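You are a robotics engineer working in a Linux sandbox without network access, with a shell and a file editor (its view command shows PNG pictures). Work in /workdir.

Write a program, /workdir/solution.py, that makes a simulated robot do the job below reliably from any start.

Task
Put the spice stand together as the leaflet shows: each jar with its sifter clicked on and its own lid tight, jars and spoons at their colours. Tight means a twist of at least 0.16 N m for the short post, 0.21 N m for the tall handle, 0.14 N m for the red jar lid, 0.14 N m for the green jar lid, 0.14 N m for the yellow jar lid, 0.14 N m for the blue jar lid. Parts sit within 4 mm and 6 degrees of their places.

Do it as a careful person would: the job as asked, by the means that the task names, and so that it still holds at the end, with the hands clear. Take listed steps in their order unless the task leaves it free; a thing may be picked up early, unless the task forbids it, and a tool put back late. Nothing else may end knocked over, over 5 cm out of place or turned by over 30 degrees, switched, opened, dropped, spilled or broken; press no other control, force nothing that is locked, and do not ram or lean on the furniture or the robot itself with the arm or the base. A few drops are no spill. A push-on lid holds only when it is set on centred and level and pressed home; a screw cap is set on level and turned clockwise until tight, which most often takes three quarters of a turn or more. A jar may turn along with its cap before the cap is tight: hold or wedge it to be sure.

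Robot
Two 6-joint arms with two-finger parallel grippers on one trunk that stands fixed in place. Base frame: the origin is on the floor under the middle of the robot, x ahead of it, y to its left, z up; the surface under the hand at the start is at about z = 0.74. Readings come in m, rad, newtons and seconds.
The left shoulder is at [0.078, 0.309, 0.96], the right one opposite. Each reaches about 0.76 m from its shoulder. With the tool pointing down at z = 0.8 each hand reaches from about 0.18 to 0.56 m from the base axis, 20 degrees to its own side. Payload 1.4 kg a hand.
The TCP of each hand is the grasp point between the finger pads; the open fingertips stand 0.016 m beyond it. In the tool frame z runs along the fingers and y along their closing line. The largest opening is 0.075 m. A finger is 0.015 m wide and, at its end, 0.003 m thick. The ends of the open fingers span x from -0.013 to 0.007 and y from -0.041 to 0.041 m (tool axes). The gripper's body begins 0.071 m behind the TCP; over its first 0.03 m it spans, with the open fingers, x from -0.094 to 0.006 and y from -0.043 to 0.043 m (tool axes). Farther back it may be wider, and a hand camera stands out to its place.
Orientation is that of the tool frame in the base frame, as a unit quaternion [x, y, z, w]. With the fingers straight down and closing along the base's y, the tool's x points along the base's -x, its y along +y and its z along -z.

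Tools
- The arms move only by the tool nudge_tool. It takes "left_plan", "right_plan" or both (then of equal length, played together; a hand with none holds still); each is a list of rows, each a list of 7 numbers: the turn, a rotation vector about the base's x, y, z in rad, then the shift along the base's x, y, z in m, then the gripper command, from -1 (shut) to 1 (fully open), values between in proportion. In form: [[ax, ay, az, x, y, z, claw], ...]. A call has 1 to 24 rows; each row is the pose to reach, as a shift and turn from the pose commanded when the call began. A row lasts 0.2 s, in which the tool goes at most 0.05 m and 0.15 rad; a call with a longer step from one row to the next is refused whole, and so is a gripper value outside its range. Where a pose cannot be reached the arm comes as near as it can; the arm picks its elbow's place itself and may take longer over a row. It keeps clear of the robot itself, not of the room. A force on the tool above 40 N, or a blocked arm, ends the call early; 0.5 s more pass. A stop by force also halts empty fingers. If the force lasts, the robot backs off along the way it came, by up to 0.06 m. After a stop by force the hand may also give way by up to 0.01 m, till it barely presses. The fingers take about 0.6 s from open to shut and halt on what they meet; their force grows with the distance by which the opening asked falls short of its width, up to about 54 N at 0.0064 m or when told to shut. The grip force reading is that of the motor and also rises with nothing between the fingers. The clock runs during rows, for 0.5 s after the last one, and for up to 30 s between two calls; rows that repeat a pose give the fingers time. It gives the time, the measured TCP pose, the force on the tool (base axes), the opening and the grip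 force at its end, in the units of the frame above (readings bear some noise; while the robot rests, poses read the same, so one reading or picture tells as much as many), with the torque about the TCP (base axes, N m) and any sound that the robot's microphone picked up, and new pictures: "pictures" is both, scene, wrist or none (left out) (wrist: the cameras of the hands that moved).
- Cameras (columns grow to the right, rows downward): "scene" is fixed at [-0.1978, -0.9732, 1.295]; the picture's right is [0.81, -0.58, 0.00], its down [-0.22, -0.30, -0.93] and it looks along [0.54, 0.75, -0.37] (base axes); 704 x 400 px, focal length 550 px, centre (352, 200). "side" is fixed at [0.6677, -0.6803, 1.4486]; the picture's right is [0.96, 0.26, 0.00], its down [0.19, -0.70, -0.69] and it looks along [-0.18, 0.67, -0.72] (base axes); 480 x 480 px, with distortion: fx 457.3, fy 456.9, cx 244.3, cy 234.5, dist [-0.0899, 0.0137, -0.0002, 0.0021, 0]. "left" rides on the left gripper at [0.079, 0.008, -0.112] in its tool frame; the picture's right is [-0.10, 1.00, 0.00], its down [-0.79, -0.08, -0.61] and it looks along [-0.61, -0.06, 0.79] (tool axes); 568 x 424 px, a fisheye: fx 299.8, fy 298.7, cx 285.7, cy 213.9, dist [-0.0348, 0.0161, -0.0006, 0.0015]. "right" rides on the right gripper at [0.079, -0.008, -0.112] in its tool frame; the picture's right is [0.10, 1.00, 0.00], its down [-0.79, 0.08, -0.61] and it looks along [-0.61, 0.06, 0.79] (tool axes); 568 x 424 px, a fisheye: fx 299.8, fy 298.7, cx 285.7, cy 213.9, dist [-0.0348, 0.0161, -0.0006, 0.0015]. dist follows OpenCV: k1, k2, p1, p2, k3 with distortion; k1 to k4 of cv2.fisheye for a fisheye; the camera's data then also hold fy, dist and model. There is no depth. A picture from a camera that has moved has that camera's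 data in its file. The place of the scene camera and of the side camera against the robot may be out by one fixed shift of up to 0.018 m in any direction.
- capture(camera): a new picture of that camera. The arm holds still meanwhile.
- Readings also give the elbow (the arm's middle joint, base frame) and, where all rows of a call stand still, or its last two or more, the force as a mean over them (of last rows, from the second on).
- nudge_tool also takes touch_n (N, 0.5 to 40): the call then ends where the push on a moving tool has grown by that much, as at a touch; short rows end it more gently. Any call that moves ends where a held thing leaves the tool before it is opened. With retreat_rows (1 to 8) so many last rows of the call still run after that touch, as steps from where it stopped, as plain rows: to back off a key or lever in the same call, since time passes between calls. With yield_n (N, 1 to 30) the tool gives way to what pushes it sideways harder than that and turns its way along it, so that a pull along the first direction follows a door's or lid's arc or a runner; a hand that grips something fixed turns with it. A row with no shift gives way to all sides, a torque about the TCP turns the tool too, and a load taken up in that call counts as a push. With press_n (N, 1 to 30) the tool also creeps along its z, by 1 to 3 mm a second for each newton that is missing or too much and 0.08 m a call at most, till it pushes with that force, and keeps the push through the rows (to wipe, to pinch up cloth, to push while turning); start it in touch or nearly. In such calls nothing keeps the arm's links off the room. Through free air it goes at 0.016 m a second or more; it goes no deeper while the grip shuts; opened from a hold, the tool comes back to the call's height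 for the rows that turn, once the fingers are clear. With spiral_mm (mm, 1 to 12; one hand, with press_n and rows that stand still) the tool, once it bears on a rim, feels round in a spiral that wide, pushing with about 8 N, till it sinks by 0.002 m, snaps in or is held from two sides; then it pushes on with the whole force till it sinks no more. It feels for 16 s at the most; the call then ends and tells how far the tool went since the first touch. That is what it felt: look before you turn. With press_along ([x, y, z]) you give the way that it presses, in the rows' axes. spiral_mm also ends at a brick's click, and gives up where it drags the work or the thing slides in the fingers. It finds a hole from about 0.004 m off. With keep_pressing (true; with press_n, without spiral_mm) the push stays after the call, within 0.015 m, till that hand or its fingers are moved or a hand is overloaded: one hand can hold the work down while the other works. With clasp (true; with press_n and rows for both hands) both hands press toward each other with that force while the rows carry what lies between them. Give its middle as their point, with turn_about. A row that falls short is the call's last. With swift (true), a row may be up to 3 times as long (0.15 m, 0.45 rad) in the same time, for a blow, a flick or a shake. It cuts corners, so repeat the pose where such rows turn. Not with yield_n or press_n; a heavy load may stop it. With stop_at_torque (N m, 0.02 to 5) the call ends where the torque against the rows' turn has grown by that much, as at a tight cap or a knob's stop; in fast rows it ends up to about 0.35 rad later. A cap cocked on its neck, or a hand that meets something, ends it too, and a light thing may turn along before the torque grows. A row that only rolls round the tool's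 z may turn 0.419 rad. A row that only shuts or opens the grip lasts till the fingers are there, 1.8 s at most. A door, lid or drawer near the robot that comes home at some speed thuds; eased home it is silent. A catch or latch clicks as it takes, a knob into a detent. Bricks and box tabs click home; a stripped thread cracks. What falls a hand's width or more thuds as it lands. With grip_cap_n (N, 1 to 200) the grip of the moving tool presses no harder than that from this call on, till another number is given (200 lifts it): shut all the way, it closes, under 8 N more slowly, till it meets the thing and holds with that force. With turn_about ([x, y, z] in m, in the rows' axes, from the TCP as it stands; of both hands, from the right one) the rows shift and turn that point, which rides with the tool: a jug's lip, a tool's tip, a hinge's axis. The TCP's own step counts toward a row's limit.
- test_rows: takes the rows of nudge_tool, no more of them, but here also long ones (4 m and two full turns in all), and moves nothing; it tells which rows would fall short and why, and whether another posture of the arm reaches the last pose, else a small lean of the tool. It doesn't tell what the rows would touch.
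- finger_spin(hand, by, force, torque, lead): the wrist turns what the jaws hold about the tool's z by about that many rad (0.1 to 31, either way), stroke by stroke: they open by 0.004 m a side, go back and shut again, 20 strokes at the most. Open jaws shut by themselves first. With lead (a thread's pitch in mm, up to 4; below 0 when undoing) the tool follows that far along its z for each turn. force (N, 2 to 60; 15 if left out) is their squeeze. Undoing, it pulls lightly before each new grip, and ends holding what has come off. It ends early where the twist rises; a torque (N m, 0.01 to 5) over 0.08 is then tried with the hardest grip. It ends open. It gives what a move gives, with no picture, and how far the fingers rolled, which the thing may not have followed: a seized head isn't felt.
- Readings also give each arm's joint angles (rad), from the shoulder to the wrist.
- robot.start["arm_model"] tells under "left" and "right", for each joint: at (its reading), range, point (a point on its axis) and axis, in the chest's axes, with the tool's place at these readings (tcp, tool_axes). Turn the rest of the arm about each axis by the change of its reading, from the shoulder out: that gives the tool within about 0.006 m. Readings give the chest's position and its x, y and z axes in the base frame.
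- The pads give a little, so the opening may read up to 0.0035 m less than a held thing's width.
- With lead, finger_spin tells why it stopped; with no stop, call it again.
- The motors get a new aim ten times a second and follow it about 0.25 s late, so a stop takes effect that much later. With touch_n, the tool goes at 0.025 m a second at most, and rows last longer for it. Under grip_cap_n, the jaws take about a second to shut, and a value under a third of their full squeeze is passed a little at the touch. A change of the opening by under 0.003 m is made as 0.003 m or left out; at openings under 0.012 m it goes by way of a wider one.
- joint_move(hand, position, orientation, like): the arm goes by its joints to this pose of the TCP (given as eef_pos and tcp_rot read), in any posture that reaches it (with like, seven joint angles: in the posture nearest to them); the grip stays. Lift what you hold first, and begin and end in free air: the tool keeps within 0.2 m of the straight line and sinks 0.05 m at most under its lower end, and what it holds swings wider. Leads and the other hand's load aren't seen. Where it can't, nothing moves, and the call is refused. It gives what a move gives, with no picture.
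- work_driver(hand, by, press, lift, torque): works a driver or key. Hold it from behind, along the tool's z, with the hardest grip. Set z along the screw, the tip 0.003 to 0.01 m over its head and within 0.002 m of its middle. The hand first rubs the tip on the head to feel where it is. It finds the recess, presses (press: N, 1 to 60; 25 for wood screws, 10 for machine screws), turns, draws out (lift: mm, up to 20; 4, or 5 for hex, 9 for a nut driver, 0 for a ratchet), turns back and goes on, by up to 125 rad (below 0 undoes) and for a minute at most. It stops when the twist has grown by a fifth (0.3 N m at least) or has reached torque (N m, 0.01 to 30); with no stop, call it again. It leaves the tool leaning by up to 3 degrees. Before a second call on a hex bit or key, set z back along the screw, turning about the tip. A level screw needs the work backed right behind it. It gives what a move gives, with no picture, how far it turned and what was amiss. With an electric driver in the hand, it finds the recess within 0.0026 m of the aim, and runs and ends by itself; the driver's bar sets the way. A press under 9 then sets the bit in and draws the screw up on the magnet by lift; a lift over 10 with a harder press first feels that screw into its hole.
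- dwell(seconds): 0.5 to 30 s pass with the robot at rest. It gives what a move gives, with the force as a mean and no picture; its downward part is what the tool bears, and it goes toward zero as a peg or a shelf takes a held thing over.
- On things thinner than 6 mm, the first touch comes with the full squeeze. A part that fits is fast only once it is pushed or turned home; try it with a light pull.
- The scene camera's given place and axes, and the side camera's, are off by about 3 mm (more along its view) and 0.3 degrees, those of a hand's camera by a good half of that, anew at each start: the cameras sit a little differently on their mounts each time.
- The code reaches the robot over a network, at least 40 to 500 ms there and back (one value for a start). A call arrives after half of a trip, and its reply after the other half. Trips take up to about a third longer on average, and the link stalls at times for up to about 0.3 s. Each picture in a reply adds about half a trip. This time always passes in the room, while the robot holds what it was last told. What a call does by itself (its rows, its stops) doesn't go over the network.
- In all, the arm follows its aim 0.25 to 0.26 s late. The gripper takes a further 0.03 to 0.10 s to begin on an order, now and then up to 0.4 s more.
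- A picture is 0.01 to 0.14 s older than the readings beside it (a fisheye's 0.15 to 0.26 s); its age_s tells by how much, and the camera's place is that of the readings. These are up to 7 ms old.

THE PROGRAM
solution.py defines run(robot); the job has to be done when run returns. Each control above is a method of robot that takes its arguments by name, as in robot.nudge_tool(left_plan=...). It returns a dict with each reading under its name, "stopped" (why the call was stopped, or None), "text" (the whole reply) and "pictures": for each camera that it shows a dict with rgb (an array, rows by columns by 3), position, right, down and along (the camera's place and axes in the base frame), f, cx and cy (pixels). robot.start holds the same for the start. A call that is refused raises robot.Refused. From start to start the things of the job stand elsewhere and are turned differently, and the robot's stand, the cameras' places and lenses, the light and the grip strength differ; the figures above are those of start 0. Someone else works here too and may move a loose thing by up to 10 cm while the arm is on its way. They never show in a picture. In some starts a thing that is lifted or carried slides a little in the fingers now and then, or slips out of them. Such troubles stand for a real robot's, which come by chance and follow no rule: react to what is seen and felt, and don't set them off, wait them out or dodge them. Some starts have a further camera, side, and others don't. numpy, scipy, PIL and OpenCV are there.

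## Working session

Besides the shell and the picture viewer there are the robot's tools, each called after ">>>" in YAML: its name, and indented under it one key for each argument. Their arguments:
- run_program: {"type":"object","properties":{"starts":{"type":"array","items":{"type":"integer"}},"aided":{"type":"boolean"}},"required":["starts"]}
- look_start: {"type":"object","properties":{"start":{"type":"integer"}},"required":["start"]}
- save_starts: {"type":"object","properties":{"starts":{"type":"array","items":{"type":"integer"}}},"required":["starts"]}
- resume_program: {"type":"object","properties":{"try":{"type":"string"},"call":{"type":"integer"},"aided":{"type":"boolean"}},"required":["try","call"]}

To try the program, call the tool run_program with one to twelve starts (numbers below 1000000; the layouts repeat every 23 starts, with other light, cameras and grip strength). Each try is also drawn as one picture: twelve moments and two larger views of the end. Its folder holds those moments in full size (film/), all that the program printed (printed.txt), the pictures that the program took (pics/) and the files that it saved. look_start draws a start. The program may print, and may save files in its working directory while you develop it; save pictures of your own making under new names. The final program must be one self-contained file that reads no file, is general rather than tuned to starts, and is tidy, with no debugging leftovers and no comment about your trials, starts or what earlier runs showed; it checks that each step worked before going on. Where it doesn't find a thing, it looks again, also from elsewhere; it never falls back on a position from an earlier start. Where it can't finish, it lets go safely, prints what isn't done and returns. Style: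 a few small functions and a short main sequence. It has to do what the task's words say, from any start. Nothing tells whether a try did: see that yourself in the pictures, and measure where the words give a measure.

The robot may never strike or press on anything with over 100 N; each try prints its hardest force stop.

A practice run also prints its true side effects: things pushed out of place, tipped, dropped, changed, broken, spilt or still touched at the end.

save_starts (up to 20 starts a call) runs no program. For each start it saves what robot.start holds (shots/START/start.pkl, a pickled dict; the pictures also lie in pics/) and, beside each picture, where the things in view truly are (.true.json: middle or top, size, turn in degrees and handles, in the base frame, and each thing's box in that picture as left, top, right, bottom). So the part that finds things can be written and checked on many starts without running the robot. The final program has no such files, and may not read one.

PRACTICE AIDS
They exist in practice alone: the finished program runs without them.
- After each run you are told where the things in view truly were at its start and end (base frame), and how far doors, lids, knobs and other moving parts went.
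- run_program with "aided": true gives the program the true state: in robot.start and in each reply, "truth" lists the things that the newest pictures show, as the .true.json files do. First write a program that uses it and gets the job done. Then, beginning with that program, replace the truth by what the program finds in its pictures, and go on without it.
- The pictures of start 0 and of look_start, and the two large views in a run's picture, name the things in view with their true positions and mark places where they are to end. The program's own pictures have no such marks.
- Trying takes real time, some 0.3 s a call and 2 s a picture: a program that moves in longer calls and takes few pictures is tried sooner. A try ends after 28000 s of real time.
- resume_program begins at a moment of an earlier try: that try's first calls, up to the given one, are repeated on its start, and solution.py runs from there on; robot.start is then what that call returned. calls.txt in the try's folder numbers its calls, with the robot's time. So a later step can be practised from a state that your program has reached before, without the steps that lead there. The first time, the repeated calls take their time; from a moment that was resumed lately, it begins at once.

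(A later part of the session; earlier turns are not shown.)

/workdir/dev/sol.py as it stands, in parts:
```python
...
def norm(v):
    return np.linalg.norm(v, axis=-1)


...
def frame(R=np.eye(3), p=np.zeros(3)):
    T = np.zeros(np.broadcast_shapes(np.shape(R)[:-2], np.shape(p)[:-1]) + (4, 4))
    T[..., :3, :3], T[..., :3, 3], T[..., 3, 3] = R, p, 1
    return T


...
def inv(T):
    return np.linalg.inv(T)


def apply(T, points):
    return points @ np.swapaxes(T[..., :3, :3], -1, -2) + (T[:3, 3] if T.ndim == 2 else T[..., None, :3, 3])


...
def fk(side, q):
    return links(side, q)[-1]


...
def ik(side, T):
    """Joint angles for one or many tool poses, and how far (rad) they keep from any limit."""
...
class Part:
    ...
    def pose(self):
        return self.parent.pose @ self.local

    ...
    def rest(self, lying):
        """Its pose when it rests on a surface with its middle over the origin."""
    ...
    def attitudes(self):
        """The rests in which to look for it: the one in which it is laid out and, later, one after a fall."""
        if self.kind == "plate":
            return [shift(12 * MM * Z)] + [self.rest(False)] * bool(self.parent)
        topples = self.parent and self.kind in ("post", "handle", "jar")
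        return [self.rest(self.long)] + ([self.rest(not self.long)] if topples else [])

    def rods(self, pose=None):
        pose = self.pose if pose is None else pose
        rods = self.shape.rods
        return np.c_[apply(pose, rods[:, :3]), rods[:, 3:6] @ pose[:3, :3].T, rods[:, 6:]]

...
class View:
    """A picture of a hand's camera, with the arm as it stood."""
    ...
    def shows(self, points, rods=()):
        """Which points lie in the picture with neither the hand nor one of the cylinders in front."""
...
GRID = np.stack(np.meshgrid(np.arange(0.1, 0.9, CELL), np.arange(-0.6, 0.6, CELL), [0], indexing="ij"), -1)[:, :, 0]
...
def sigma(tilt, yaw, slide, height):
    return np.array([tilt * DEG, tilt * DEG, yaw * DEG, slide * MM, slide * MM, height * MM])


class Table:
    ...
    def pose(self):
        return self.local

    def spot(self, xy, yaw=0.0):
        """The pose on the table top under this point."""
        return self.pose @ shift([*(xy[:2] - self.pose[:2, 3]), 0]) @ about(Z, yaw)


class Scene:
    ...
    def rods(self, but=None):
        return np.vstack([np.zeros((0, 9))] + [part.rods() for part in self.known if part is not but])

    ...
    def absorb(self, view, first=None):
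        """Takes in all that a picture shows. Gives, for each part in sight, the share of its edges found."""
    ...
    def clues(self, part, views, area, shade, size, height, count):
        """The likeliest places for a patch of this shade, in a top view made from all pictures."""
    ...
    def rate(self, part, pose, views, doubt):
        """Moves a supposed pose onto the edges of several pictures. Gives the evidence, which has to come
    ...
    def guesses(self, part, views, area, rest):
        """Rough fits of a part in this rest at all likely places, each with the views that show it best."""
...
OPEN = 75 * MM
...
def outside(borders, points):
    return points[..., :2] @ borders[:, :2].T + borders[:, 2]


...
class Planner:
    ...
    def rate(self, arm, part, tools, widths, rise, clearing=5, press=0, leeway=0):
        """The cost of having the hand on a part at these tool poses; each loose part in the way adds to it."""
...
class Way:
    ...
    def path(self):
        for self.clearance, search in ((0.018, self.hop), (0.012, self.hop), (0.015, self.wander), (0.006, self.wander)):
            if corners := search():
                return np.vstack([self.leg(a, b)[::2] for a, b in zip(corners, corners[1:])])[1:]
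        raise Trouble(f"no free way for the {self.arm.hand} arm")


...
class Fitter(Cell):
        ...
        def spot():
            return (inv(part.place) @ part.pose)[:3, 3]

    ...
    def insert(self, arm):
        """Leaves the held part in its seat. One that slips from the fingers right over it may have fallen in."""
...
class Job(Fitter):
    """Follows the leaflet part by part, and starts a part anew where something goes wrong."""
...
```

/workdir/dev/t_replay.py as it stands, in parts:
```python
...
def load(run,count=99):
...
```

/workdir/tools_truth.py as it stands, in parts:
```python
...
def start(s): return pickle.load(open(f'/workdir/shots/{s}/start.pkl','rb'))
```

>>> run_program:
  starts: [8,9,31]

```text
start 8: the program ran to its end; ended at 1114 s after 567 calls; force stops 0; side effects: none; picture: runs/044_start8/film.png
truly, at the start (base frame, m): spice stand base middle [0.455, -0.075, 0.754], turned -90.0 degrees; holder plate middle [0.604, 0.124, 0.763], turned -93.0 degrees; paprika spice jar middle [0.33, -0.174, 0.785], turned 176.0 degrees; red measuring spoon middle [0.327, 0.164, 0.746], turned -172.0 degrees; sage spice jar middle [0.41, -0.212, 0.785], turned 175.0 degrees; green measuring spoon middle [0.387, 0.16, 0.746], turned 180.0 degrees; mustard spice jar middle [0.479, -0.206, 0.785], turned -97.0 degrees; yellow measuring spoon middle [0.435, 0.166, 0.745], turned -177.0 degrees; allspice spice jar middle [0.637, -0.148, 0.785], turned -77.0 degrees; blue measuring spoon middle [0.488, 0.168, 0.745], turned -179.0 degrees; short post middle [0.654, -0.055, 0.753], turned 97.0 degrees; tall handle middle [0.732, -0.295, 0.753], turned -94.0 degrees; white sifter middle [0.322, -0.022, 0.744],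 turned 119.0 degrees; red jar lid middle [0.512, -0.324, 0.75], turned 80.0 degrees; white sifter middle [0.383, 0.044, 0.744], turned 76.0 degrees; green jar lid middle [0.556, -0.224, 0.75], turned 83.0 degrees
truly, at the end (base frame, m): spice stand base middle [0.455, -0.075, 0.754], turned -90.0 degrees; holder plate middle [0.604, 0.124, 0.763], turned -93.0 degrees; paprika spice jar middle [0.33, -0.174, 0.785], turned 176.0 degrees; red measuring spoon middle [0.327, 0.164, 0.746], turned -172.0 degrees; sage spice jar middle [0.41, -0.212, 0.785], turned 175.0 degrees; green measuring spoon middle [0.387, 0.16, 0.746], turned 180.0 degrees; mustard spice jar middle [0.479, -0.206, 0.785], turned -97.0 degrees; yellow measuring spoon middle [0.435, 0.166, 0.745], turned -177.0 degrees; allspice spice jar middle [0.637, -0.148, 0.785], turned -77.0 degrees; blue measuring spoon middle [0.488, 0.168, 0.745], turned -179.0 degrees; short post middle [0.654, -0.055, 0.753], turned 97.0 degrees; tall handle middle [0.622, -0.258, 0.753], turned 9.0 degrees; white sifter middle [0.322, -0.022, 0.744], turned 119.0 degrees; red jar lid middle [0.512, -0.324, 0.75], turned 80.0 degrees; white sifter middle [0.383, 0.044, 0.744], turned 76.0 degrees; green jar lid middle [0.556, -0.224, 0.75], turned 83.0 degrees
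[567 1113s] END real 934 cpu 96 pics 286 moves 549 MB 217

start 9: the program ran to its end; ended at 882 s after 477 calls; force stops 0; side effects: none; picture: runs/044_start9/film.png
truly, at the start (base frame, m): spice stand base middle [0.472, -0.079, 0.754], turned 87.0 degrees; holder plate middle [0.615, 0.13, 0.763], turned -90.0 degrees; paprika spice jar middle [0.321, -0.254, 0.785], turned -111.0 degrees; red measuring spoon middle [0.33, 0.157, 0.746], turned -180.0 degrees; sage spice jar middle [0.319, -0.179, 0.785], turned -107.0 degrees; green measuring spoon middle [0.389, 0.151, 0.746], turned -172.0 degrees; mustard spice jar middle [0.42, -0.241, 0.785], turned -57.0 degrees; yellow measuring spoon middle [0.438, 0.163, 0.745], turned 180.0 degrees; allspice spice jar middle [0.643, -0.191, 0.785], turned -51.0 degrees; blue measuring spoon middle [0.483, 0.139, 0.745], turned -176.0 degrees; short post middle [0.627, -0.086, 0.753], turned 45.0 degrees; tall handle middle [0.668, -0.283, 0.753], turned -73.0 degrees; white sifter middle [0.34, -0.032, 0.744], turned -11.0 degrees; red jar lid middle [0.502, -0.284, 0.75], turned 102.0 degrees; white sifter middle [0.326, 0.059, 0.744], turned 102.0 degrees; green jar lid middle [0.577, -0.288, 0.75], turned 149.0 degrees
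truly, at the end (base frame, m): spice stand base middle [0.472, -0.079, 0.754], turned 87.0 degrees; holder plate middle [0.615, 0.13, 0.763], turned -90.0 degrees; paprika spice jar middle [0.321, -0.254, 0.785], turned -111.0 degrees; red measuring spoon middle [0.33, 0.157, 0.746], turned -180.0 degrees; sage spice jar middle [0.319, -0.179, 0.785], turned -107.0 degrees; green measuring spoon middle [0.389, 0.151, 0.746], turned -172.0 degrees; mustard spice jar middle [0.42, -0.241, 0.785], turned -57.0 degrees; yellow measuring spoon middle [0.438, 0.163, 0.745], turned 180.0 degrees; allspice spice jar middle [0.645, -0.191, 0.785], turned -50.0 degrees; blue measuring spoon middle [0.483, 0.139, 0.745], turned -176.0 degrees; short post middle [0.627, -0.086, 0.753], turned 45.0 degrees; tall handle middle [0.652, -0.239, 0.753], turned -81.0 degrees; white sifter middle [0.34, -0.032, 0.744], turned -11.0 degrees; red jar lid middle [0.502, -0.284, 0.75], turned 102.0 degrees; white sifter middle [0.326, 0.059, 0.744], turned 102.0 degrees; green jar lid middle [0.577, -0.288, 0.75], turned 149.0 degrees
[477 882s] END real 728 cpu 92 pics 210 moves 422 MB 214

start 31: the program crashed; ended at 653 s after 338 calls; force stops 0; side effects: none; picture: runs/044_start31/film.png
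truly, at the start (base frame, m): spice stand base middle [0.455, -0.075, 0.754], turned -90.0 degrees; holder plate middle [0.604, 0.124, 0.763], turned -93.0 degrees; paprika spice jar middle [0.33, -0.174, 0.785], turned 176.0 degrees; red measuring spoon middle [0.327, 0.164, 0.746], turned -172.0 degrees; sage spice jar middle [0.41, -0.212, 0.785], turned 175.0 degrees; green measuring spoon middle [0.387, 0.16, 0.746], turned 180.0 degrees; mustard spice jar middle [0.479, -0.206, 0.785], turned -97.0 degrees; yellow measuring spoon middle [0.435, 0.166, 0.745], turned -177.0 degrees; allspice spice jar middle [0.637, -0.148, 0.785], turned -77.0 degrees; blue measuring spoon middle [0.488, 0.168, 0.745], turned -179.0 degrees; short post middle [0.654, -0.055, 0.753], turned 97.0 degrees; tall handle middle [0.732, -0.295, 0.753], turned -94.0 degrees; white sifter middle [0.322, -0.022, 0.744], turned 119.0 degrees; red jar lid middle [0.512, -0.324, 0.75], turned 80.0 degrees; white sifter middle [0.383, 0.044, 0.744], turned 76.0 degrees; green jar lid middle [0.556, -0.224, 0.75], turned 83.0 degrees
truly, at the end (base frame, m): spice stand base middle [0.455, -0.075, 0.754], turned -90.0 degrees; holder plate middle [0.604, 0.124, 0.763], turned -93.0 degrees; paprika spice jar middle [0.33, -0.174, 0.785], turned 176.0 degrees; red measuring spoon middle [0.327, 0.164, 0.746], turned -172.0 degrees; sage spice jar middle [0.41, -0.212, 0.785], turned 175.0 degrees; green measuring spoon middle [0.387, 0.16, 0.746], turned 180.0 degrees; mustard spice jar middle [0.479, -0.206, 0.785], turned -97.0 degrees; yellow measuring spoon middle [0.435, 0.166, 0.745], turned -177.0 degrees; allspice spice jar middle [0.637, -0.148, 0.785], turned -77.0 degrees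; blue measuring spoon middle [0.488, 0.168, 0.745], turned -179.0 degrees; short post middle [0.654, -0.055, 0.753], turned 97.0 degrees; tall handle middle [0.662, -0.254, 0.753], turned 13.0 degrees; white sifter middle [0.322, -0.022, 0.744], turned 119.0 degrees; red jar lid middle [0.512, -0.324, 0.75], turned 80.0 degrees; white sifter middle [0.383, 0.044, 0.744], turned 76.0 degrees; green jar lid middle [0.556, -0.224, 0.75], turned 83.0 degrees

Traceback (most recent call last):
  File "/workdir/dev/hook.py", line 161, in run
    try: fn(robot)
         ~~^^^^^^^
  File "solution.py", line 30, in exp
    for k in range(20): job.attempt(once,k)
                        ~~~~~~~~~~~^^^^^^^^
  File "/workdir/dev/sol.py", line 2072, in attempt
    return step(*parts)
  File "solution.py", line 20, in once
    if m: job.carry_out(m)
          ~~~~~~~~~~~~~^^^
  File "/workdir/dev/hook.py", line 138, in carry_out
    def carry_out(self,m): log('CARRY',describe(m)); _carry(self,m)
                                                     ~~~~~~^^^^^^^^
  File "/workdir/dev/sol.py", line 1773, in carry_out
    self.pick(move)
    ~~~~~~~~~^^^^^^
  File "/workdir/dev/sol.py", line 1665, in pick
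    self.reach_for(arm, part, move.tool, width)
    ~~~~~~~~~~~~~~^^^^^^^^^^^^^^^^^^^^^^^^^^^^^
  File "/workdir/dev/sol.py", line 1639, in reach_for
    seen = self.descend(arm, part, lambda: part.pose @ tool @ aside @ shift(-0.06 * Z))
  File "/workdir/dev/sol.py", line 1614, in descend
    seen = self.check_load(arm) if arm.load else self.look(arm, part)
                                                 ~~~~~~~~~^^^^^^^^^^^
  File "/workdir/dev/sol.py", line 1585, in look
    return self.notice(view, part).get(part, unseen)
           ~~~~~~~~~~~^^^^^^^^^^^^
  File "/workdir/dev/sol.py", line 1570, in notice
    support = self.scene.absorb(view, first)
  File "/workdir/dev/hook.py", line 39, in absorb
    if first is not None: log('  look',first.name,'%.2f'%sup.get(first,-1),'moved',(first.pose-before)[:3,3]*1e3,'%.1fdeg'%np.degrees(np.arccos(min(1,first.pose[:3,2]@before[:3,2]))),'low:',*[f'{p.name} {s:.2f}' for p,s in sup.items() if s<.5 and p is not first])
                                                                                    ~~~~~~~~~~^~~~~~~
TypeError: unsupported operand type(s) for -: 'float' and 'NoneType'
```

```bash
cd /workdir && for s in 8 9 31; do echo $s; grep -h "RESULT\|NONE\|CARRY\|TROUBLE\|find h" runs/044_start$s/log.txt | uniq -f2 | cut -c1-150; done
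```

```text
8
[38 72s]   find handle 0.37 [0.733, -0.287] axis 5 16
[71 170s] RESULT r handle h46 t-131 p54 i35 -> lying [0.69, -0.29] depth 13 at [ 4.7  1.6 14.4] gap 0.0 0.0 slant -0.6
[109 249s]   find handle 0.37 [0.728, -0.298] axis -170 16
[115 265s]   find handle 0.37 [0.728, -0.298] axis -169 16
[138 314s] RESULT r handle h56 t-138 p59 i35 -> lying [0.69, -0.31] depth 13 at [ 2.7  0.7 13.2] gap 13.7 13.3 slant -0.6
[157 345s] RESULT r handle h46 t-138 p59 i35 -> lying [0.69, -0.31] depth 13 at [ 1.6  1.  12.6] gap 14.4 13.7 slant -0.6
[160 350s] CARRY r handle h46 t-131 p44 i5 -> lying [0.59, -0.29]
[199 427s] RESULT r handle h36 t-120 p47 i35 -> lying [0.59, -0.29] depth 13 at [ 6.8 -0.4 13.4] gap 14.8 13.7 slant -0.6
[218 458s] RESULT r handle h36 t-120 p47 i35 -> lying [0.59, -0.29] depth 13 at [ 4.4 -0.8 13.4] gap 14.8 14.0 slant -0.6
[240 497s] RESULT r handle h56 t-131 p54 i35 -> lying [0.59, -0.29] depth 13 at [ 3.9  0.3 13.3] gap 14.0 13.3 slant -0.6
[243 501s] CARRY r handle h46 t-120 p33 i0 -> lying [0.37, -0.33]
[279 566s] RESULT r handle h36 t-105 p39 i35 -> lying [0.37, -0.33] depth 13 at [ 0.2 -3.8 13.4] gap 15.1 14.0 slant -0.6
[315 650s] RESULT l handle h46 t65 p40 i35 -> lying [0.37, -0.33] depth 13 at [ 0.9  0.4 11.2] gap 14.4 13.7 slant +0.6
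[365 748s] RESULT r handle h36 t-105 p39 i35 -> lying [0.37, -0.33] depth 13 at [ 0.8  0.5 13.5] gap 14.8 14.0 slant +0.6
[368 753s] CARRY r handle h46 t-120 p33 i0 -> lying [0.59, -0.29]
[411 835s] RESULT r handle h46 t-120 p47 i35 -> lying [0.59, -0.29] depth 13 at [ 4.9  0.3 12.2] gap 14.4 13.7 slant -0.6
[430 865s] RESULT r handle h46 t-120 p47 i35 -> lying [0.59, -0.29] depth 13 at [ 2.6 -1.1 13.7] gap 14.0 13.7 slant -0.6
[449 898s] RESULT r handle h56 t-131 p54 i35 -> lying [0.59, -0.29] depth 13 at [ 6.2 -0.3 11.7] gap 13.7 13.0 slant -0.6
[452 902s] CARRY r handle h46 t-120 p33 i0 -> lying [0.59, -0.3]
[492 978s] RESULT r handle h46 t-105 p39 i35 -> lying [0.59, -0.3] depth 13 at [ 3.   3.5 12.7] gap 14.0 13.7 slant -0.6
[513 1010s] RESULT r handle h46 t-105 p39 i35 -> lying [0.6, -0.31] depth 13 at [ 1.3 -2.1 13.9] gap 0.0 0.0 slant -0.6
[531 1034s] RESULT r handle h36 t-105 p39 i35 -> lying [0.61, -0.32] depth 13 at [ 1.8  6.6 12.3] gap 14.0 0.0 slant -0.6
[534 1038s] CARRY r handle h46 t-120 p34 i10 -> lying [0.61, -0.2]
9
[38 74s]   find handle 0.29 [0.661, -0.302] axis 24 16
[52 127s] CARRY r handle h46 t-120 p34 i10 -> lying [0.58, -0.17]
[97 211s] RESULT r handle h46 t-120 p47 i35 -> lying [0.58, -0.17] depth 13 at [ 0.1 -0.1 12.6] gap 14.3 13.9 slant +0.6
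[115 238s] RESULT r handle h46 t-90 p35 i35 -> lying [0.58, -0.17] depth 13 at [ 1.8 -0.  13. ] gap 14.3 13.9 slant +0.6
[118 242s] CARRY r handle h46 t90 p10 i10 -> lying [0.58, -0.17]
[160 321s] RESULT r handle h36 t-120 p47 i35 -> lying [0.58, -0.17] depth 13 at [-0.3 -9.2 12. ] gap 13.9 0.0 slant +0.6
[178 347s] RESULT r handle h36 t-105 p48 i45 -> lying [0.6, -0.16] depth 13 at [-0.1 -0.5 12.8] gap 14.6 14.3 slant +0.7
[196 373s] RESULT r handle h36 t-105 p52 i50 -> lying [0.6, -0.16] depth 13 at [-0.3 -0.2 12.5] gap 14.9 14.3 slant +0.8
[199 378s] CARRY r handle h7 t90 p15 i15 -> lying [0.58, -0.17]
[238 449s] RESULT r handle h56 t90 p35 i35 -> lying [0.58, -0.17] depth 13 at [ 3.3 -1.9 12.7] gap 14.3 13.6 slant -0.6
[257 482s] RESULT r handle h46 t-105 p39 i35 -> lying [0.58, -0.16] depth 13 at [-0.5  3.3 13.7] gap 0.0 0.0 slant +0.6
[275 509s] RESULT r handle h36 t-120 p58 i50 -> lying [0.6, -0.16] depth 13 at [ 0.  -0.4 13.2] gap 14.9 14.3 slant +0.8
[278 514s] CARRY r handle h7 t77 p18 i15 -> lying [0.62, -0.27]
[324 612s] RESULT r handle h36 t44 p53 i35 -> lying [0.62, -0.27] depth 13 at [ 1.8 -0.9 13. ] gap 14.6 14.3 slant +0.6
[345 645s] RESULT r handle h36 t44 p53 i35 -> lying [0.62, -0.27] depth 13 at [ 0.3  0.1 12.8] gap 14.6 14.3 slant +0.6
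[365 678s] RESULT r handle h46 t53 p47 i35 -> lying [0.62, -0.27] depth 13 at [ 0.7  1.8 12.8] gap 14.3 13.9 slant +0.6
[368 683s] CARRY r handle h46 t53 p34 i0 -> lying [0.62, -0.04]
[407 752s] RESULT r handle h46 t53 p47 i35 -> lying [0.62, -0.04] depth 13 at [ 0.7  2.2 14.2] gap 14.3 13.9 slant +0.6
[425 783s] RESULT l handle h46 t53 p47 i35 -> lying [0.62, -0.04] depth 13 at [ 0.4 -2.3 14. ] gap 14.3 13.6 slant -0.6
[444 816s] RESULT r handle h46 t53 p47 i35 -> lying [0.62, -0.04] depth 13 at [-0.1 -0.3 12.2] gap 14.3 13.9 slant +0.6
[447 820s] CARRY r handle h46 t53 p39 i20 -> lying [0.7, -0.25]
31
[38 67s]   find handle 0.38 [0.732, -0.288] axis 5 16
[71 161s] RESULT r handle h46 t-131 p54 i35 -> lying [0.69, -0.29] depth 13 at [ 1.8 -1.3 14.2] gap 14.5 13.9 slant -0.6
[90 189s] RESULT r handle h46 t-138 p59 i35 -> lying [0.68, -0.29] depth 13 at [ 1.2  0.2 12.9] gap 14.3 13.9 slant -0.6
[109 216s] RESULT r handle h56 t-138 p59 i35 -> lying [0.68, -0.29] depth 13 at [ 2.7 -1.5 15.2] gap 14.1 13.2 slant -0.6
[112 221s] CARRY r handle h46 t-131 p44 i0 -> lying [0.53, -0.27]
[152 292s] RESULT r handle h46 t-120 p47 i35 -> lying [0.53, -0.27] depth 13 at [ 0.1  0.2 14.3] gap 14.3 13.9 slant +0.6
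[170 316s] RESULT r handle h46 t-105 p39 i35 -> lying [0.53, -0.27] depth 13 at [-1.1  2.  13.7] gap 14.3 13.9 slant +0.6
[187 339s] RESULT r handle h46 t-120 p47 i35 -> lying [0.53, -0.27] depth 13 at [ 1.5  2.5 13.1] gap 14.5 13.6 slant +0.6
[190 344s] CARRY r handle h46 t-105 p18 i0 -> lying [0.61, -0.2]
[233 436s] RESULT r handle h36 t-105 p39 i35 -> lying [0.61, -0.21] depth 13 at [ 1.4 -0.3 12.3] gap 15.0 14.1 slant +0.6
[251 464s] RESULT r handle h46 t65 p40 i35 -> lying [0.61, -0.21] depth 13 at [-1.6  1.7 14.3] gap 14.3 13.6 slant -0.6
[271 500s] RESULT r handle h36 t-90 p35 i35 -> lying [0.61, -0.21] depth 13 at [ 1.9 -6.6 15.9] gap 0.0 0.0 slant +0.6
[310 573s]   find handle 0.28 [0.512, -0.351] axis -178 16
[316 589s]   find handle 0.30 [0.515, -0.352] axis -177 16
[323 609s]   find handle 0.31 [0.513, -0.352] axis -177 16
[330 628s]   find handle 0.31 [0.514, -0.352] axis -177 16
[336 642s] CARRY r handle h84 t-105 p18 i0 -> lying [0.38, -0.28]
```

```bash
cd /workdir && grep -B7 "RESULT.*0.0 slant" runs/044_start{8,9,31}/log.txt | cut -d- -f2- | cut -c1-170; ls runs/044_start31/pics | tail -5; sed -n '150,162p' runs/044_start9/calls.txt | cut -c1-220
```

```text
[59 151s]   look yellow jar 0.69 moved [-0.   0.1  0.1] 0.0deg low:
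[61 157s]   look handle 0.77 moved [-0.1  0.1  0.1] 0.1deg low:
[63 159s]   look handle 0.73 moved [-0.  0. -0.] 0.0deg low:
[64 161s]   settle 1 [ 0.2 -0.6 -0.1] bias [ 1.3  2.9 -2.3 -1.9  0.6 -3.2] spare 0.19
[66 163s]   look handle 0.71 moved [-0.2  0.   0. ] 0.0deg low:
[68 167s]   grip 0.0 F 24
[70 169s]   grip 0.0 F 25
131 p54 i35 -> lying [0.69, -0.29] depth 13 at [ 4.7  1.6 14.4] gap 0.0 0.0 slant -0.6
-
[499 989s]   look green jar 0.76 moved [ 0.  0. -0.] 0.0deg low:
[501 994s]   look handle 0.72 moved [-0.   0.1 -0. ] 0.0deg low:
[503 997s]   look handle 0.75 moved [-0.   0.1 -0. ] 0.0deg low:
[506 1000s]   settle 3 [-0.6  0.2 -1.4] bias [-1.5 -1.2 -1.7 -2.1 -3.  -2. ] spare 0.52
[508 1002s]   look handle 0.71 moved [ 0. -0. -0.] 0.0deg low:
[510 1006s]   grip 0.0 F 0
[512 1009s]   grip 0.0 F 0
105 p39 i35 -> lying [0.6, -0.31] depth 13 at [ 1.3 -2.1 13.9] gap 0.0 0.0 slant -0.6
-
[520 1020s]   look handle 0.77 moved [-0.   0.1 -0. ] 0.0deg low:
[522 1023s]   look handle 0.70 moved [-0.  0. -0.] 0.0deg low:
[523 1024s]   settle 1 [-0.9 -0.8 -0.7] bias [-2.1  0.4 -5.1  1.5 -5.3 -2.5] spare 0.49
[525 1026s]   look handle 0.74 moved [-0.1 -0.   0. ] 0.0deg low:
[527 1030s]   grip 14.0 F 5
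[529 1032s]   robot: stopped in row 2 (right hand): the held thing left the tool; the commanded pose is now the measured one
[530 1033s]   grip 0.0 F 5
105 p39 i35 -> lying [0.61, -0.32] depth 13 at [ 1.8  6.6 12.3] gap 14.0 0.0 slant -0.6
-
[149 307s]   look handle 0.73 moved [ 0.1 -0.1  0.1] 0.1deg low:
[151 310s]   look handle 0.77 moved [ 0.  -0.   0.1] 0.0deg low: blue lid 0.37
[152 311s]   settle 1 [-1.  -0.6 -0.8] bias [-0.6 -3.6 -0.4 -2.8 -2.5 -1.3] spare 0.39
[154 313s]   look handle 0.72 moved [ 0.  -0.   0.1] 0.1deg low: blue lid 0.23
[156 317s]   grip 13.9 F 7
[158 319s]   robot: stopped in row 2 (right hand): the held thing left the tool; the commanded pose is now the measured one
[159 320s]   grip 0.0 F 0
120 p47 i35 -> lying [0.58, -0.17] depth 13 at [-0.3 -9.2 12. ] gap 13.9 0.0 slant +0.6
-
[244 464s]   look handle 0.69 moved [-0.3 -0.5  0.1] 0.2deg low:
[246 467s]   look handle 0.78 moved [-0.  -0.1  0. ] 0.0deg low:
[248 470s]   look handle 0.70 moved [ 0.  -0.1  0. ] 0.0deg low:
[250 472s]   settle 2 [ 0.3 -0.2 -0.4] bias [ 1.9 -2.3 -1.5 -4.9 -0.2  1.5] spare 0.50
[252 474s]   look handle 0.69 moved [2.4 0.1 0. ] 1.1deg low:
[254 479s]   grip 0.0 F 0
[256 481s]   grip 0.0 F 0
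105 p39 i35 -> lying [0.58, -0.16] depth 13 at [-0.5  3.3 13.7] gap 0.0 0.0 slant +0.6
-
[259 483s]   look green jar 0.82 moved [-0.  0.  0.] 0.0deg low:
[261 488s]   look handle 0.64 moved [ 0.1  0.1 -0.1] 0.0deg low:
[263 491s]   look handle 0.73 moved [ 0.   0.1 -0. ] 0.0deg low:
[264 492s]   settle 1 [0.3 0.8 0.2] bias [-0.6 -1.2 -5.3  2.9  0.3 -0.4] spare 0.55
[266 494s]   look handle 0.65 moved [ 0.  0. -0.] 0.0deg low:
[268 498s]   grip 0.0 F 0
[270 500s]   grip 0.0 F 0
90 p35 i35 -> lying [0.61, -0.21] depth 13 at [ 1.9 -6.6 15.9] gap 0.0 0.0 slant +0.6
378_right.png
380_right.json
380_right.png
383_right.json
383_right.png
150 308.6 s nudge_tool
151 309.5 s nudge_tool
152 310.9 s nudge_tool
153 312.2 s nudge_tool
154 313.1 s nudge_tool
155 315.2 s nudge_tool
156 316.9 s nudge_tool
157 317.8 s nudge_tool
158 319.0 s nudge_tool
159 320.0 s joint_move
160 320.9 s nudge_tool
161 322.6 s nudge_tool
162 324.7 s nudge_tool
```

```bash
cd /workdir && sed -n '/^\[271 /,$p' runs/044_start31/log.txt | cut -c1-150 | head -40; python3 - <<'E'
import cv2,numpy as np,glob
f=sorted(glob.glob('/workdir/runs/044_start31/pics/*_right.png')); f=[x for x in f if 310<=int(x.split('/')[-1][:3])<=360]; print([x.split('/')[-1] for x in f])
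ims=[cv2.resize(cv2.imread(x),None,fx=.66,fy=.66) for x in f[:12]]
cv2.imwrite('/workdir/pics/sheet.jpg',np.vstack([np.hstack(ims[k:k+4]) for k in (0,4,8)]))
E
```

```text
[271 500s] RESULT r handle h36 t-90 p35 i35 -> lying [0.61, -0.21] depth 13 at [ 1.9 -6.6 15.9] gap 0.0 0.0 slant +0.6
[274 505s]   look handle 0.21 moved [ 0.  0. -0.] 0.0deg low:
[274 505s] SEARCH
[310 573s]   find handle 0.28 [0.512, -0.351] axis -178 16
[316 589s]   look handle 0.33 moved [-0. -0. -0.] 0.0deg low:
[316 589s]   look handle 0.16 moved [-0.  0.  0.] 0.0deg low:
[316 589s]   look handle 0.37 moved [ 1.3 -7.1 -0.1] 1.5deg low:
[316 589s]   find handle 0.30 [0.515, -0.352] axis -177 16
[323 609s]   look handle 0.25 moved [-0.  0. -0.] 0.0deg low:
[323 609s]   look handle 0.16 moved [-0.  0. -0.] 0.0deg low:
[323 609s]   look handle 0.29 moved [-0.  0. -0.] 0.0deg low:
[323 609s]   find handle 0.31 [0.513, -0.352] axis -177 16
[330 628s]   look handle 0.15 moved [-0.  0. -0.] 0.0deg low:
[330 628s]   look handle 0.17 moved [ 0.  0. -0.] 0.0deg low:
[330 628s]   look handle 0.31 moved [-0.  0. -0.] 0.0deg low:
[330 628s]   find handle 0.31 [0.514, -0.352] axis -177 16
[336 642s]   look handle 0.28 moved [-0. -0. -0.] 0.0deg low:
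[336 642s]   look handle 0.26 moved [ 0.  0. -0.] 0.0deg low:
[336 642s]   look handle 0.31 moved [-0.  0. -0.] 0.0deg low:
[336 642s]   lost: ['handle']
[336 642s] CARRY r handle h84 t-105 p18 i0 -> lying [0.38, -0.28]
['311_right.png', '314_right.png', '336_right.png', '338_right.png', '340_right.png', '343_right.png', '345_right.png', '347_right.png', '350_right.png', '352_right.png', '354_right.png', '357_right.png', '359_right.png']
```

View /workdir/pics/sheet.jpg

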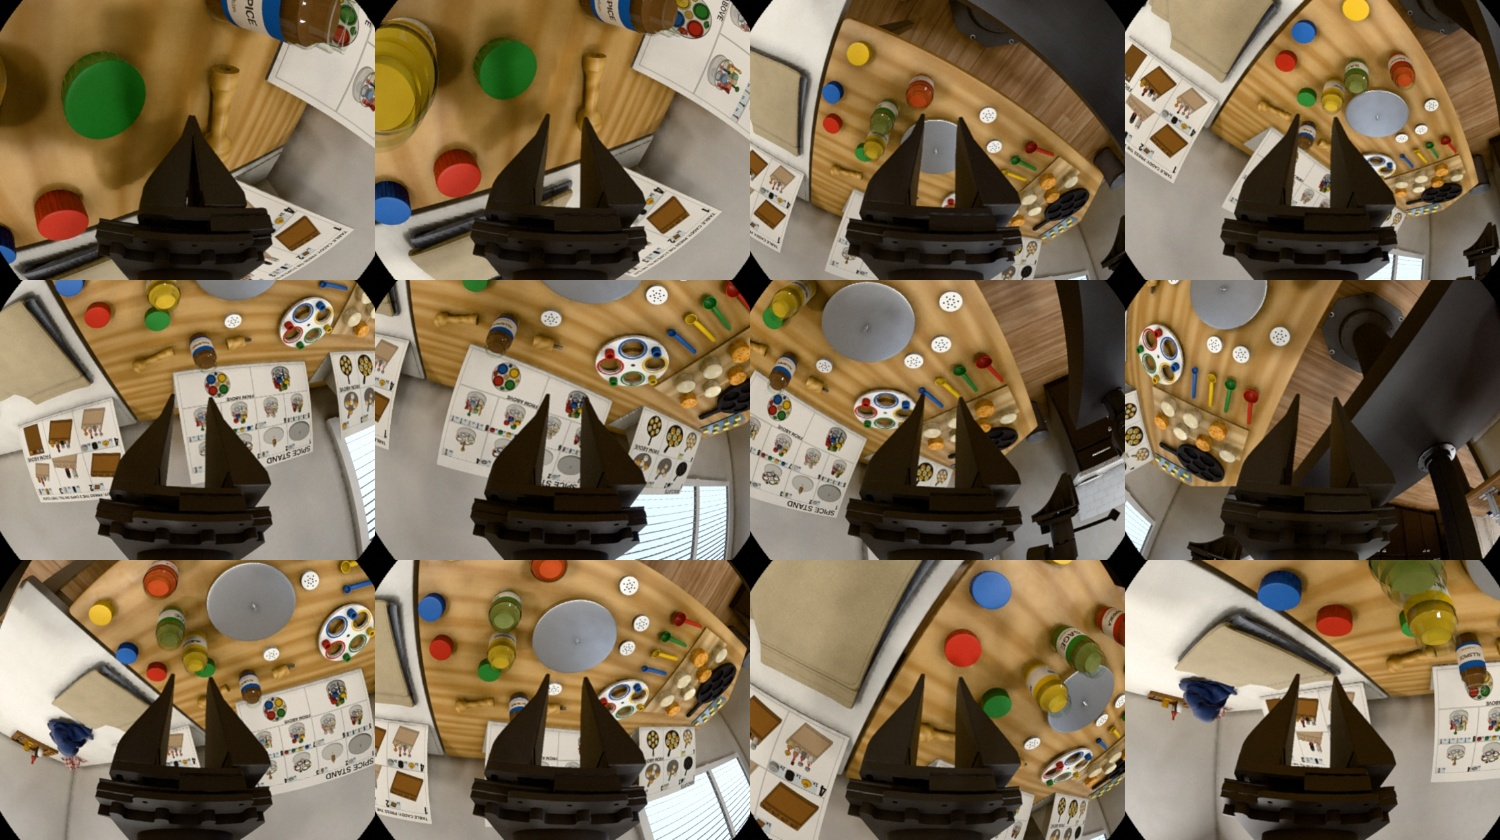

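```bash
cd /workdir && cat runs/044_start31/pics/336_right.json; ls runs/044_start31/pics | grep png | head -24 | tr '\n' ' '; ls runs/044_start31/pics | grep png | tail -34 | tr '\n' ' '; echo; for d in runs/04[01]_start*; do echo -n "${d: -7} "; grep "find \(post\|handle\)" $d/log.txt | sed 's/^\[\([0-9]*\) [0-9]*s\] *find \(.\)[a-z]* \([0-9.]*\).*/\2\1:\3/' | tr '\n' ' '; echo; done; cat dev/t_dry.py | head -50
```

```text
{"position": [0.1991, -0.2087, 1.1086], "right": [-0.5175, 0.8556, -0.0094], "down": [0.6855, 0.4212, 0.5938], "along": [0.5121, 0.3008, -0.8046], "f": 299.8, "cx": 285.7, "cy": 213.9, "fy": 298.7, "dist": [-0.0348, 0.0161, -0.0006, 0.0015], "model": "fisheye", "age_s": 0.173}000_left.png 000_right.png 000_scene.png 000_side.png 006_left.png 008_left.png 011_left.png 013_left.png 016_left.png 018_left.png 022_left.png 025_left.png 029_right.png 031_right.png 034_right.png 036_right.png 039_right.png 041_right.png 045_right.png 048_right.png 051_right.png 054_right.png 058_left.png 061_left.png 302_right.png 305_right.png 309_right.png 311_right.png 314_right.png 317_left.png 319_left.png 321_left.png 323_left.png 326_left.png 328_left.png 331_left.png 333_left.png 336_right.png 338_right.png 340_right.png 343_right.png 345_right.png 347_right.png 350_right.png 352_right.png 354_right.png 357_right.png 359_right.png 361_right.png 363_right.png 366_right.png 369_right.png 371_right.png 374_right.png 376_right.png 378_right.png 380_right.png 383_right.png 
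start24 h38:0.52 p46:0.34 
start25 h38:0.35 p45:0.19 p53:0.25 p62:0.16 
start27 h38:0.40 p46:0.36 
start30 h38:0.53 p45:0.38 
start34 h38:0.52 p47:0.40 p246:0.51 
start35 h38:0.45 p47:0.36 
start36 h38:0.51 p47:0.35 
start37 h38:0.49 p46:0.44 
start38 h38:0.27 p46:0.48 
start41 h38:0.46 p47:0.27 
start43 h38:0.38 p47:0.37 p172:0.43 p286:0.38 p346:0.36 
start44 h38:0.46 p48:0.49 
start69 h38:0.30 p47:0.29 p55:0.29 h378:0.47 
start72 h38:0.33 p48:0.37 
start74 h38:0.50 p45:0.39 
start75 h38:0.43 p46:0.34 
start77 h38:0.39 p45:0.32 p219:0.50 h544:0.48 h628:0.51 h696:0.51 
start78 h38:0.34 p44:0.38 p210:0.45 h512:0.33 h574:0.32 h663:0.33 
start79 h38:0.33 p47:0.37 
start85 h38:0.39 p46:0.40 p182:0.35 
start86 h38:0.23 p47:0.28 
start88 h38:0.39 p47:0.46 p180:0.45 
start89 h38:0.36 p47:0.32 
start91 h38:0.42 p44:0.52 
"""the whole job on a kinematic stand-in, without pictures. Arguments: layouts (truth scenes) or checkpoints"""
import sys,time,pickle; sys.path[:0]=['/workdir/dev','/workdir']
import sol
from t_plan import *
OUT=[]; rnd=np.random.default_rng(0)
sol.DRAG=np.zeros(6); sol.BACKLASH=np.full(6,1e-9); sol.print=lambda *a: OUT.append('!!'+str(a[0]).replace('the ',''))
def send(self,aims,openings=None,pictures='none',**o):
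    aims=np.clip(aims,*LIMITS.T); self.q=self.aim=aims[-1]
    if openings: self.opening=openings[-1]
    if own_gap(self.side,*arm_balls(self.side,aims,self.opening)).min()<-.003: OUT.append('BODY')
Arm.send=send; Arm.reset=lambda s:None
_push=Arm.push
def push(self,poses,forces,*a,**k):
    _push(self,poses,forces,*a,**k); self.q=self.aim=np.clip(ik(self.side,poses[-1])[0]-self.offset(self.q),*LIMITS.T); self.snapped|=bool(np.min(forces)<-26); self.n=getattr(self,'n',0)+1
Arm.push=push; Arm.force=np.zeros(3); Arm.moment=lambda s,a:.5*(s.n>4)
def jaws(self,o,f=None): self.opening=o; self.gap=o or getattr(self,'w',0)
Arm.jaws=jaws
_reach=Cell.reach_for
def reach(self,arm,part,tool,width): arm.w=width; arm.n=0; _reach(self,arm,part,tool,width)
Cell.reach_for=reach
def look(self,arm,part,unseen=0): self.fresh.add(part); return 1.
Cell.look=look
def search(self):
    self.stale=False; self.tour()
    for p in self.scene.all: p.evidence=1
Cell.search=search; Arm.picture=lambda s:None
_pick=Cell.pick
def pick(self,m):
    _pick(self,m); a=m.arm; a.load.local=twist(rnd.normal(size=6)*[.005,.025,.005,.0007,0,.0007])@a.load.local
Cell.pick=pick
Fitter.probe=lambda s,arm,over,sp: arm.glide(over(FITS[arm.load.kind].rest*Z)) or True
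def sits(s,arm,part,h):
    if h==3*MM: part.local=part.seat.copy()
    return True
Fitter.sits=sits
def desc(m,last=False): return '%s:%s PULL p%.0f'%(m.arm.hand[0],m.part.name,np.degrees(np.arccos(-(m.part.pose@m.tool)[2,2]))) if m.grip is None else describe(m,last)+('%s'%m.goal[:2,3].round(2) if m.part.kind=='base' else '')
_carry=Cell.carry_out
def carry(self,m): OUT.append(desc(m)); _carry(self,m)
Cell.carry_out=carry
_next=Job.next_move
def nxt(self,part):
    m,last=_next(self,part)
    if last and V and (m.part.pose@m.tool)[2,2]>-.75: OUT.append(desc(m,True))
    return m,last
Job.next_move=nxt
_stroke=Planner.stroke
def stroke(self,part,*a):
    s=_stroke(self,part,*a)
    if part.seated and not a: OUT.append('(%s%.0f/%.0f)'%(s.arm.hand[0],s.span/DEG,np.arccos(min(1,-s.tool[2,2]))/DEG))
    return s
```

```bash
cd /workdir && cat > dev/replay.py <<'E'
"""Views rebuilt from a run's saved pictures"""
import sys,json,glob,pickle; sys.path[:0]=['/workdir/dev','/workdir']
from sol import *
np.set_printoptions(precision=3,suppress=True,linewidth=200)
class R:
    Refused=KeyError
    def __init__(s,n): s.start=pickle.load(open(f'/workdir/shots/{n}/start.pkl','rb'))
def cam(p): return frame(Rotation.from_matrix(np.transpose([p[k] for k in('right','down','along')])).as_matrix(),p['position'])
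def cell(n):
    job=Job(R(n))
    for a in job.arms: a.mount0=inv(fk(a.side,a.q))@cam(job.robot.start['pictures'][a.hand])
    return job
def views(job,run,a,b):
    out=[]
    for f in sorted(glob.glob(f'/workdir/runs/{run}/pics/*.png')):
        n,hand=f.split('/')[-1][:-4].split('_')
        if a<=int(n)<=b and hand in('left','right'):
            p=json.load(open(f[:-3]+'json')); p['rgb']=cv2.imread(f)[...,::-1].copy(); arm=job.arms[hand=='right']
            arm.q=ik(arm.side,cam(p)@inv(arm.mount0))[0]; arm.gap=OPEN; out.append(View(arm,p))
    return out
def survey(job,V):
    job.tour=lambda:V; job.find_wooden=lambda p,v:None
    for a in job.arms: a.reset=lambda:None
    job.survey()
E
cat > /tmp/t1.py <<'E'
import sys; sys.path.insert(0,'/workdir/dev')
from replay import *
job=cell(31); run='044_start31'; survey(job,views(job,run,1,48)); sc=job.scene; h=sc.handle
print([(p.name,round(p.evidence,2)) for p in sc.all])
V=views(job,run,317,352); print(len(V))
for v in V: sc.absorb(v)
h.parent=sc.table; area=outside(job.core,GRID).max(-1)<.13
print(np.array(sc.clues(h,V,area,'wood',14,.753,10))[:,:2])
G=sorted([g for r in h.attitudes() for g in sc.guesses(h,V,area,r)],key=lambda g:-g[0])
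for e,p,n in G[:20]: print('%.2f'%e,apply(p,h.height/2*Z),p[:3,2])
T=sc.table.spot(np.array([.662,-.254]),np.radians(13+90))@h.rest(True); T2=sc.table.spot(np.array([.662,-.254]),np.radians(13-90))@h.rest(True)
near=sorted((v for v in V if v.shows(np.array([[.662,-.254,.76]]),sc.rods(but=h))[0]),key=lambda v:norm(v.pose[:3,3]-[.662,-.254,.76]))
for t in T,T2:
    for k in 3,5: e,p=sc.rate(h,t,near[:k],sigma(0,6,6,0)); print('true',k,e,apply(p,h.height/2*Z),p[:3,2])
E
time python3 /tmp/t1.py
```

```text
[('base', np.float64(0.54)), ('plate', np.float64(0.56)), ('green lid', np.float64(0.67)), ('yellow lid', np.float64(0.47)), ('blue lid', np.float64(0.59)), ('red lid', np.float64(0.81)), ('green jar', np.float64(0.48)), ('yellow jar', np.float64(0.45)), ('blue jar', np.float64(0.5)), ('red jar', np.float64(0.52)), ('green spoon', np.float64(0.57)), ('yellow spoon', np.float64(0.53)), ('blue spoon', np.float64(0.53)), ('red spoon', np.float64(0.54)), ('sifter', np.float64(0.74)), ('sifter', np.float64(0.64)), ('sifter', np.float64(0.64)), ('sifter', np.float64(0.59)), ('handle', 0), ('post', 0)]
16
[[ 0.652 -0.064]
 [ 0.648 -0.208]
 [ 0.668 -0.288]
 [ 0.264 -0.288]
 [ 0.508 -0.172]
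 [ 0.564 -0.352]
 [ 0.632 -0.04 ]
 [ 0.64  -0.348]
 [ 0.264 -0.256]
 [ 0.484 -0.36 ]]
0.29 [ 0.513 -0.353  0.754] [-0.998 -0.03   0.054]
0.29 [ 0.51  -0.352  0.754] [-0.998 -0.02   0.054]
0.27 [ 0.511 -0.353  0.754] [0.988 0.144 0.049]
0.26 [ 0.66  -0.243  0.754] [ 0.114 -0.992  0.052]
0.25 [ 0.624 -0.07   0.754] [ 0.6   -0.798  0.051]
0.24 [ 0.55  -0.317  0.754] [0.042 0.998 0.052]
0.24 [ 0.648 -0.238  0.754] [-0.174  0.983  0.051]
0.23 [ 0.548 -0.317  0.754] [ 0.017 -0.998  0.052]
0.22 [ 0.645 -0.2    0.754] [-0.912 -0.406  0.054]
0.22 [ 0.612 -0.06   0.754] [-0.52   0.853  0.053]
0.21 [ 0.475 -0.321  0.754] [-0.085 -0.995  0.052]
0.21 [ 0.632 -0.057  0.754] [ 0.013 -0.999  0.052]
0.21 [ 0.273 -0.301  0.755] [ 0.463 -0.885  0.051]
0.21 [ 0.538 -0.353  0.754] [ 0.999 -0.015  0.05 ]
0.20 [ 0.622 -0.113  0.789] [0.002 0.    1.   ]
0.20 [ 0.508 -0.142  0.754] [0.842 0.538 0.05 ]
0.20 [ 0.612 -0.079  0.754] [-0.427 -0.903  0.053]
0.20 [ 0.666 -0.246  0.754] [ 0.37  -0.928  0.051]
0.20 [ 0.476 -0.318  0.754] [-0.086  0.995  0.052]
0.20 [ 0.556 -0.321  0.754] [-0.445 -0.894  0.053]
true 3 0.2385763931804723 [ 0.663 -0.247  0.754] [ 0.245 -0.968  0.052]
true 5 0.23684447016832177 [ 0.663 -0.247  0.754] [ 0.245 -0.968  0.052]
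true 3 0.23004169195198096 [ 0.663 -0.249  0.754] [-0.376  0.925  0.052]
true 5 0.19890905441562187 [ 0.664 -0.249  0.754] [-0.34   0.939  0.052]
real	0m17.007s
user	0m22.339s
sys	0m0.335s
```

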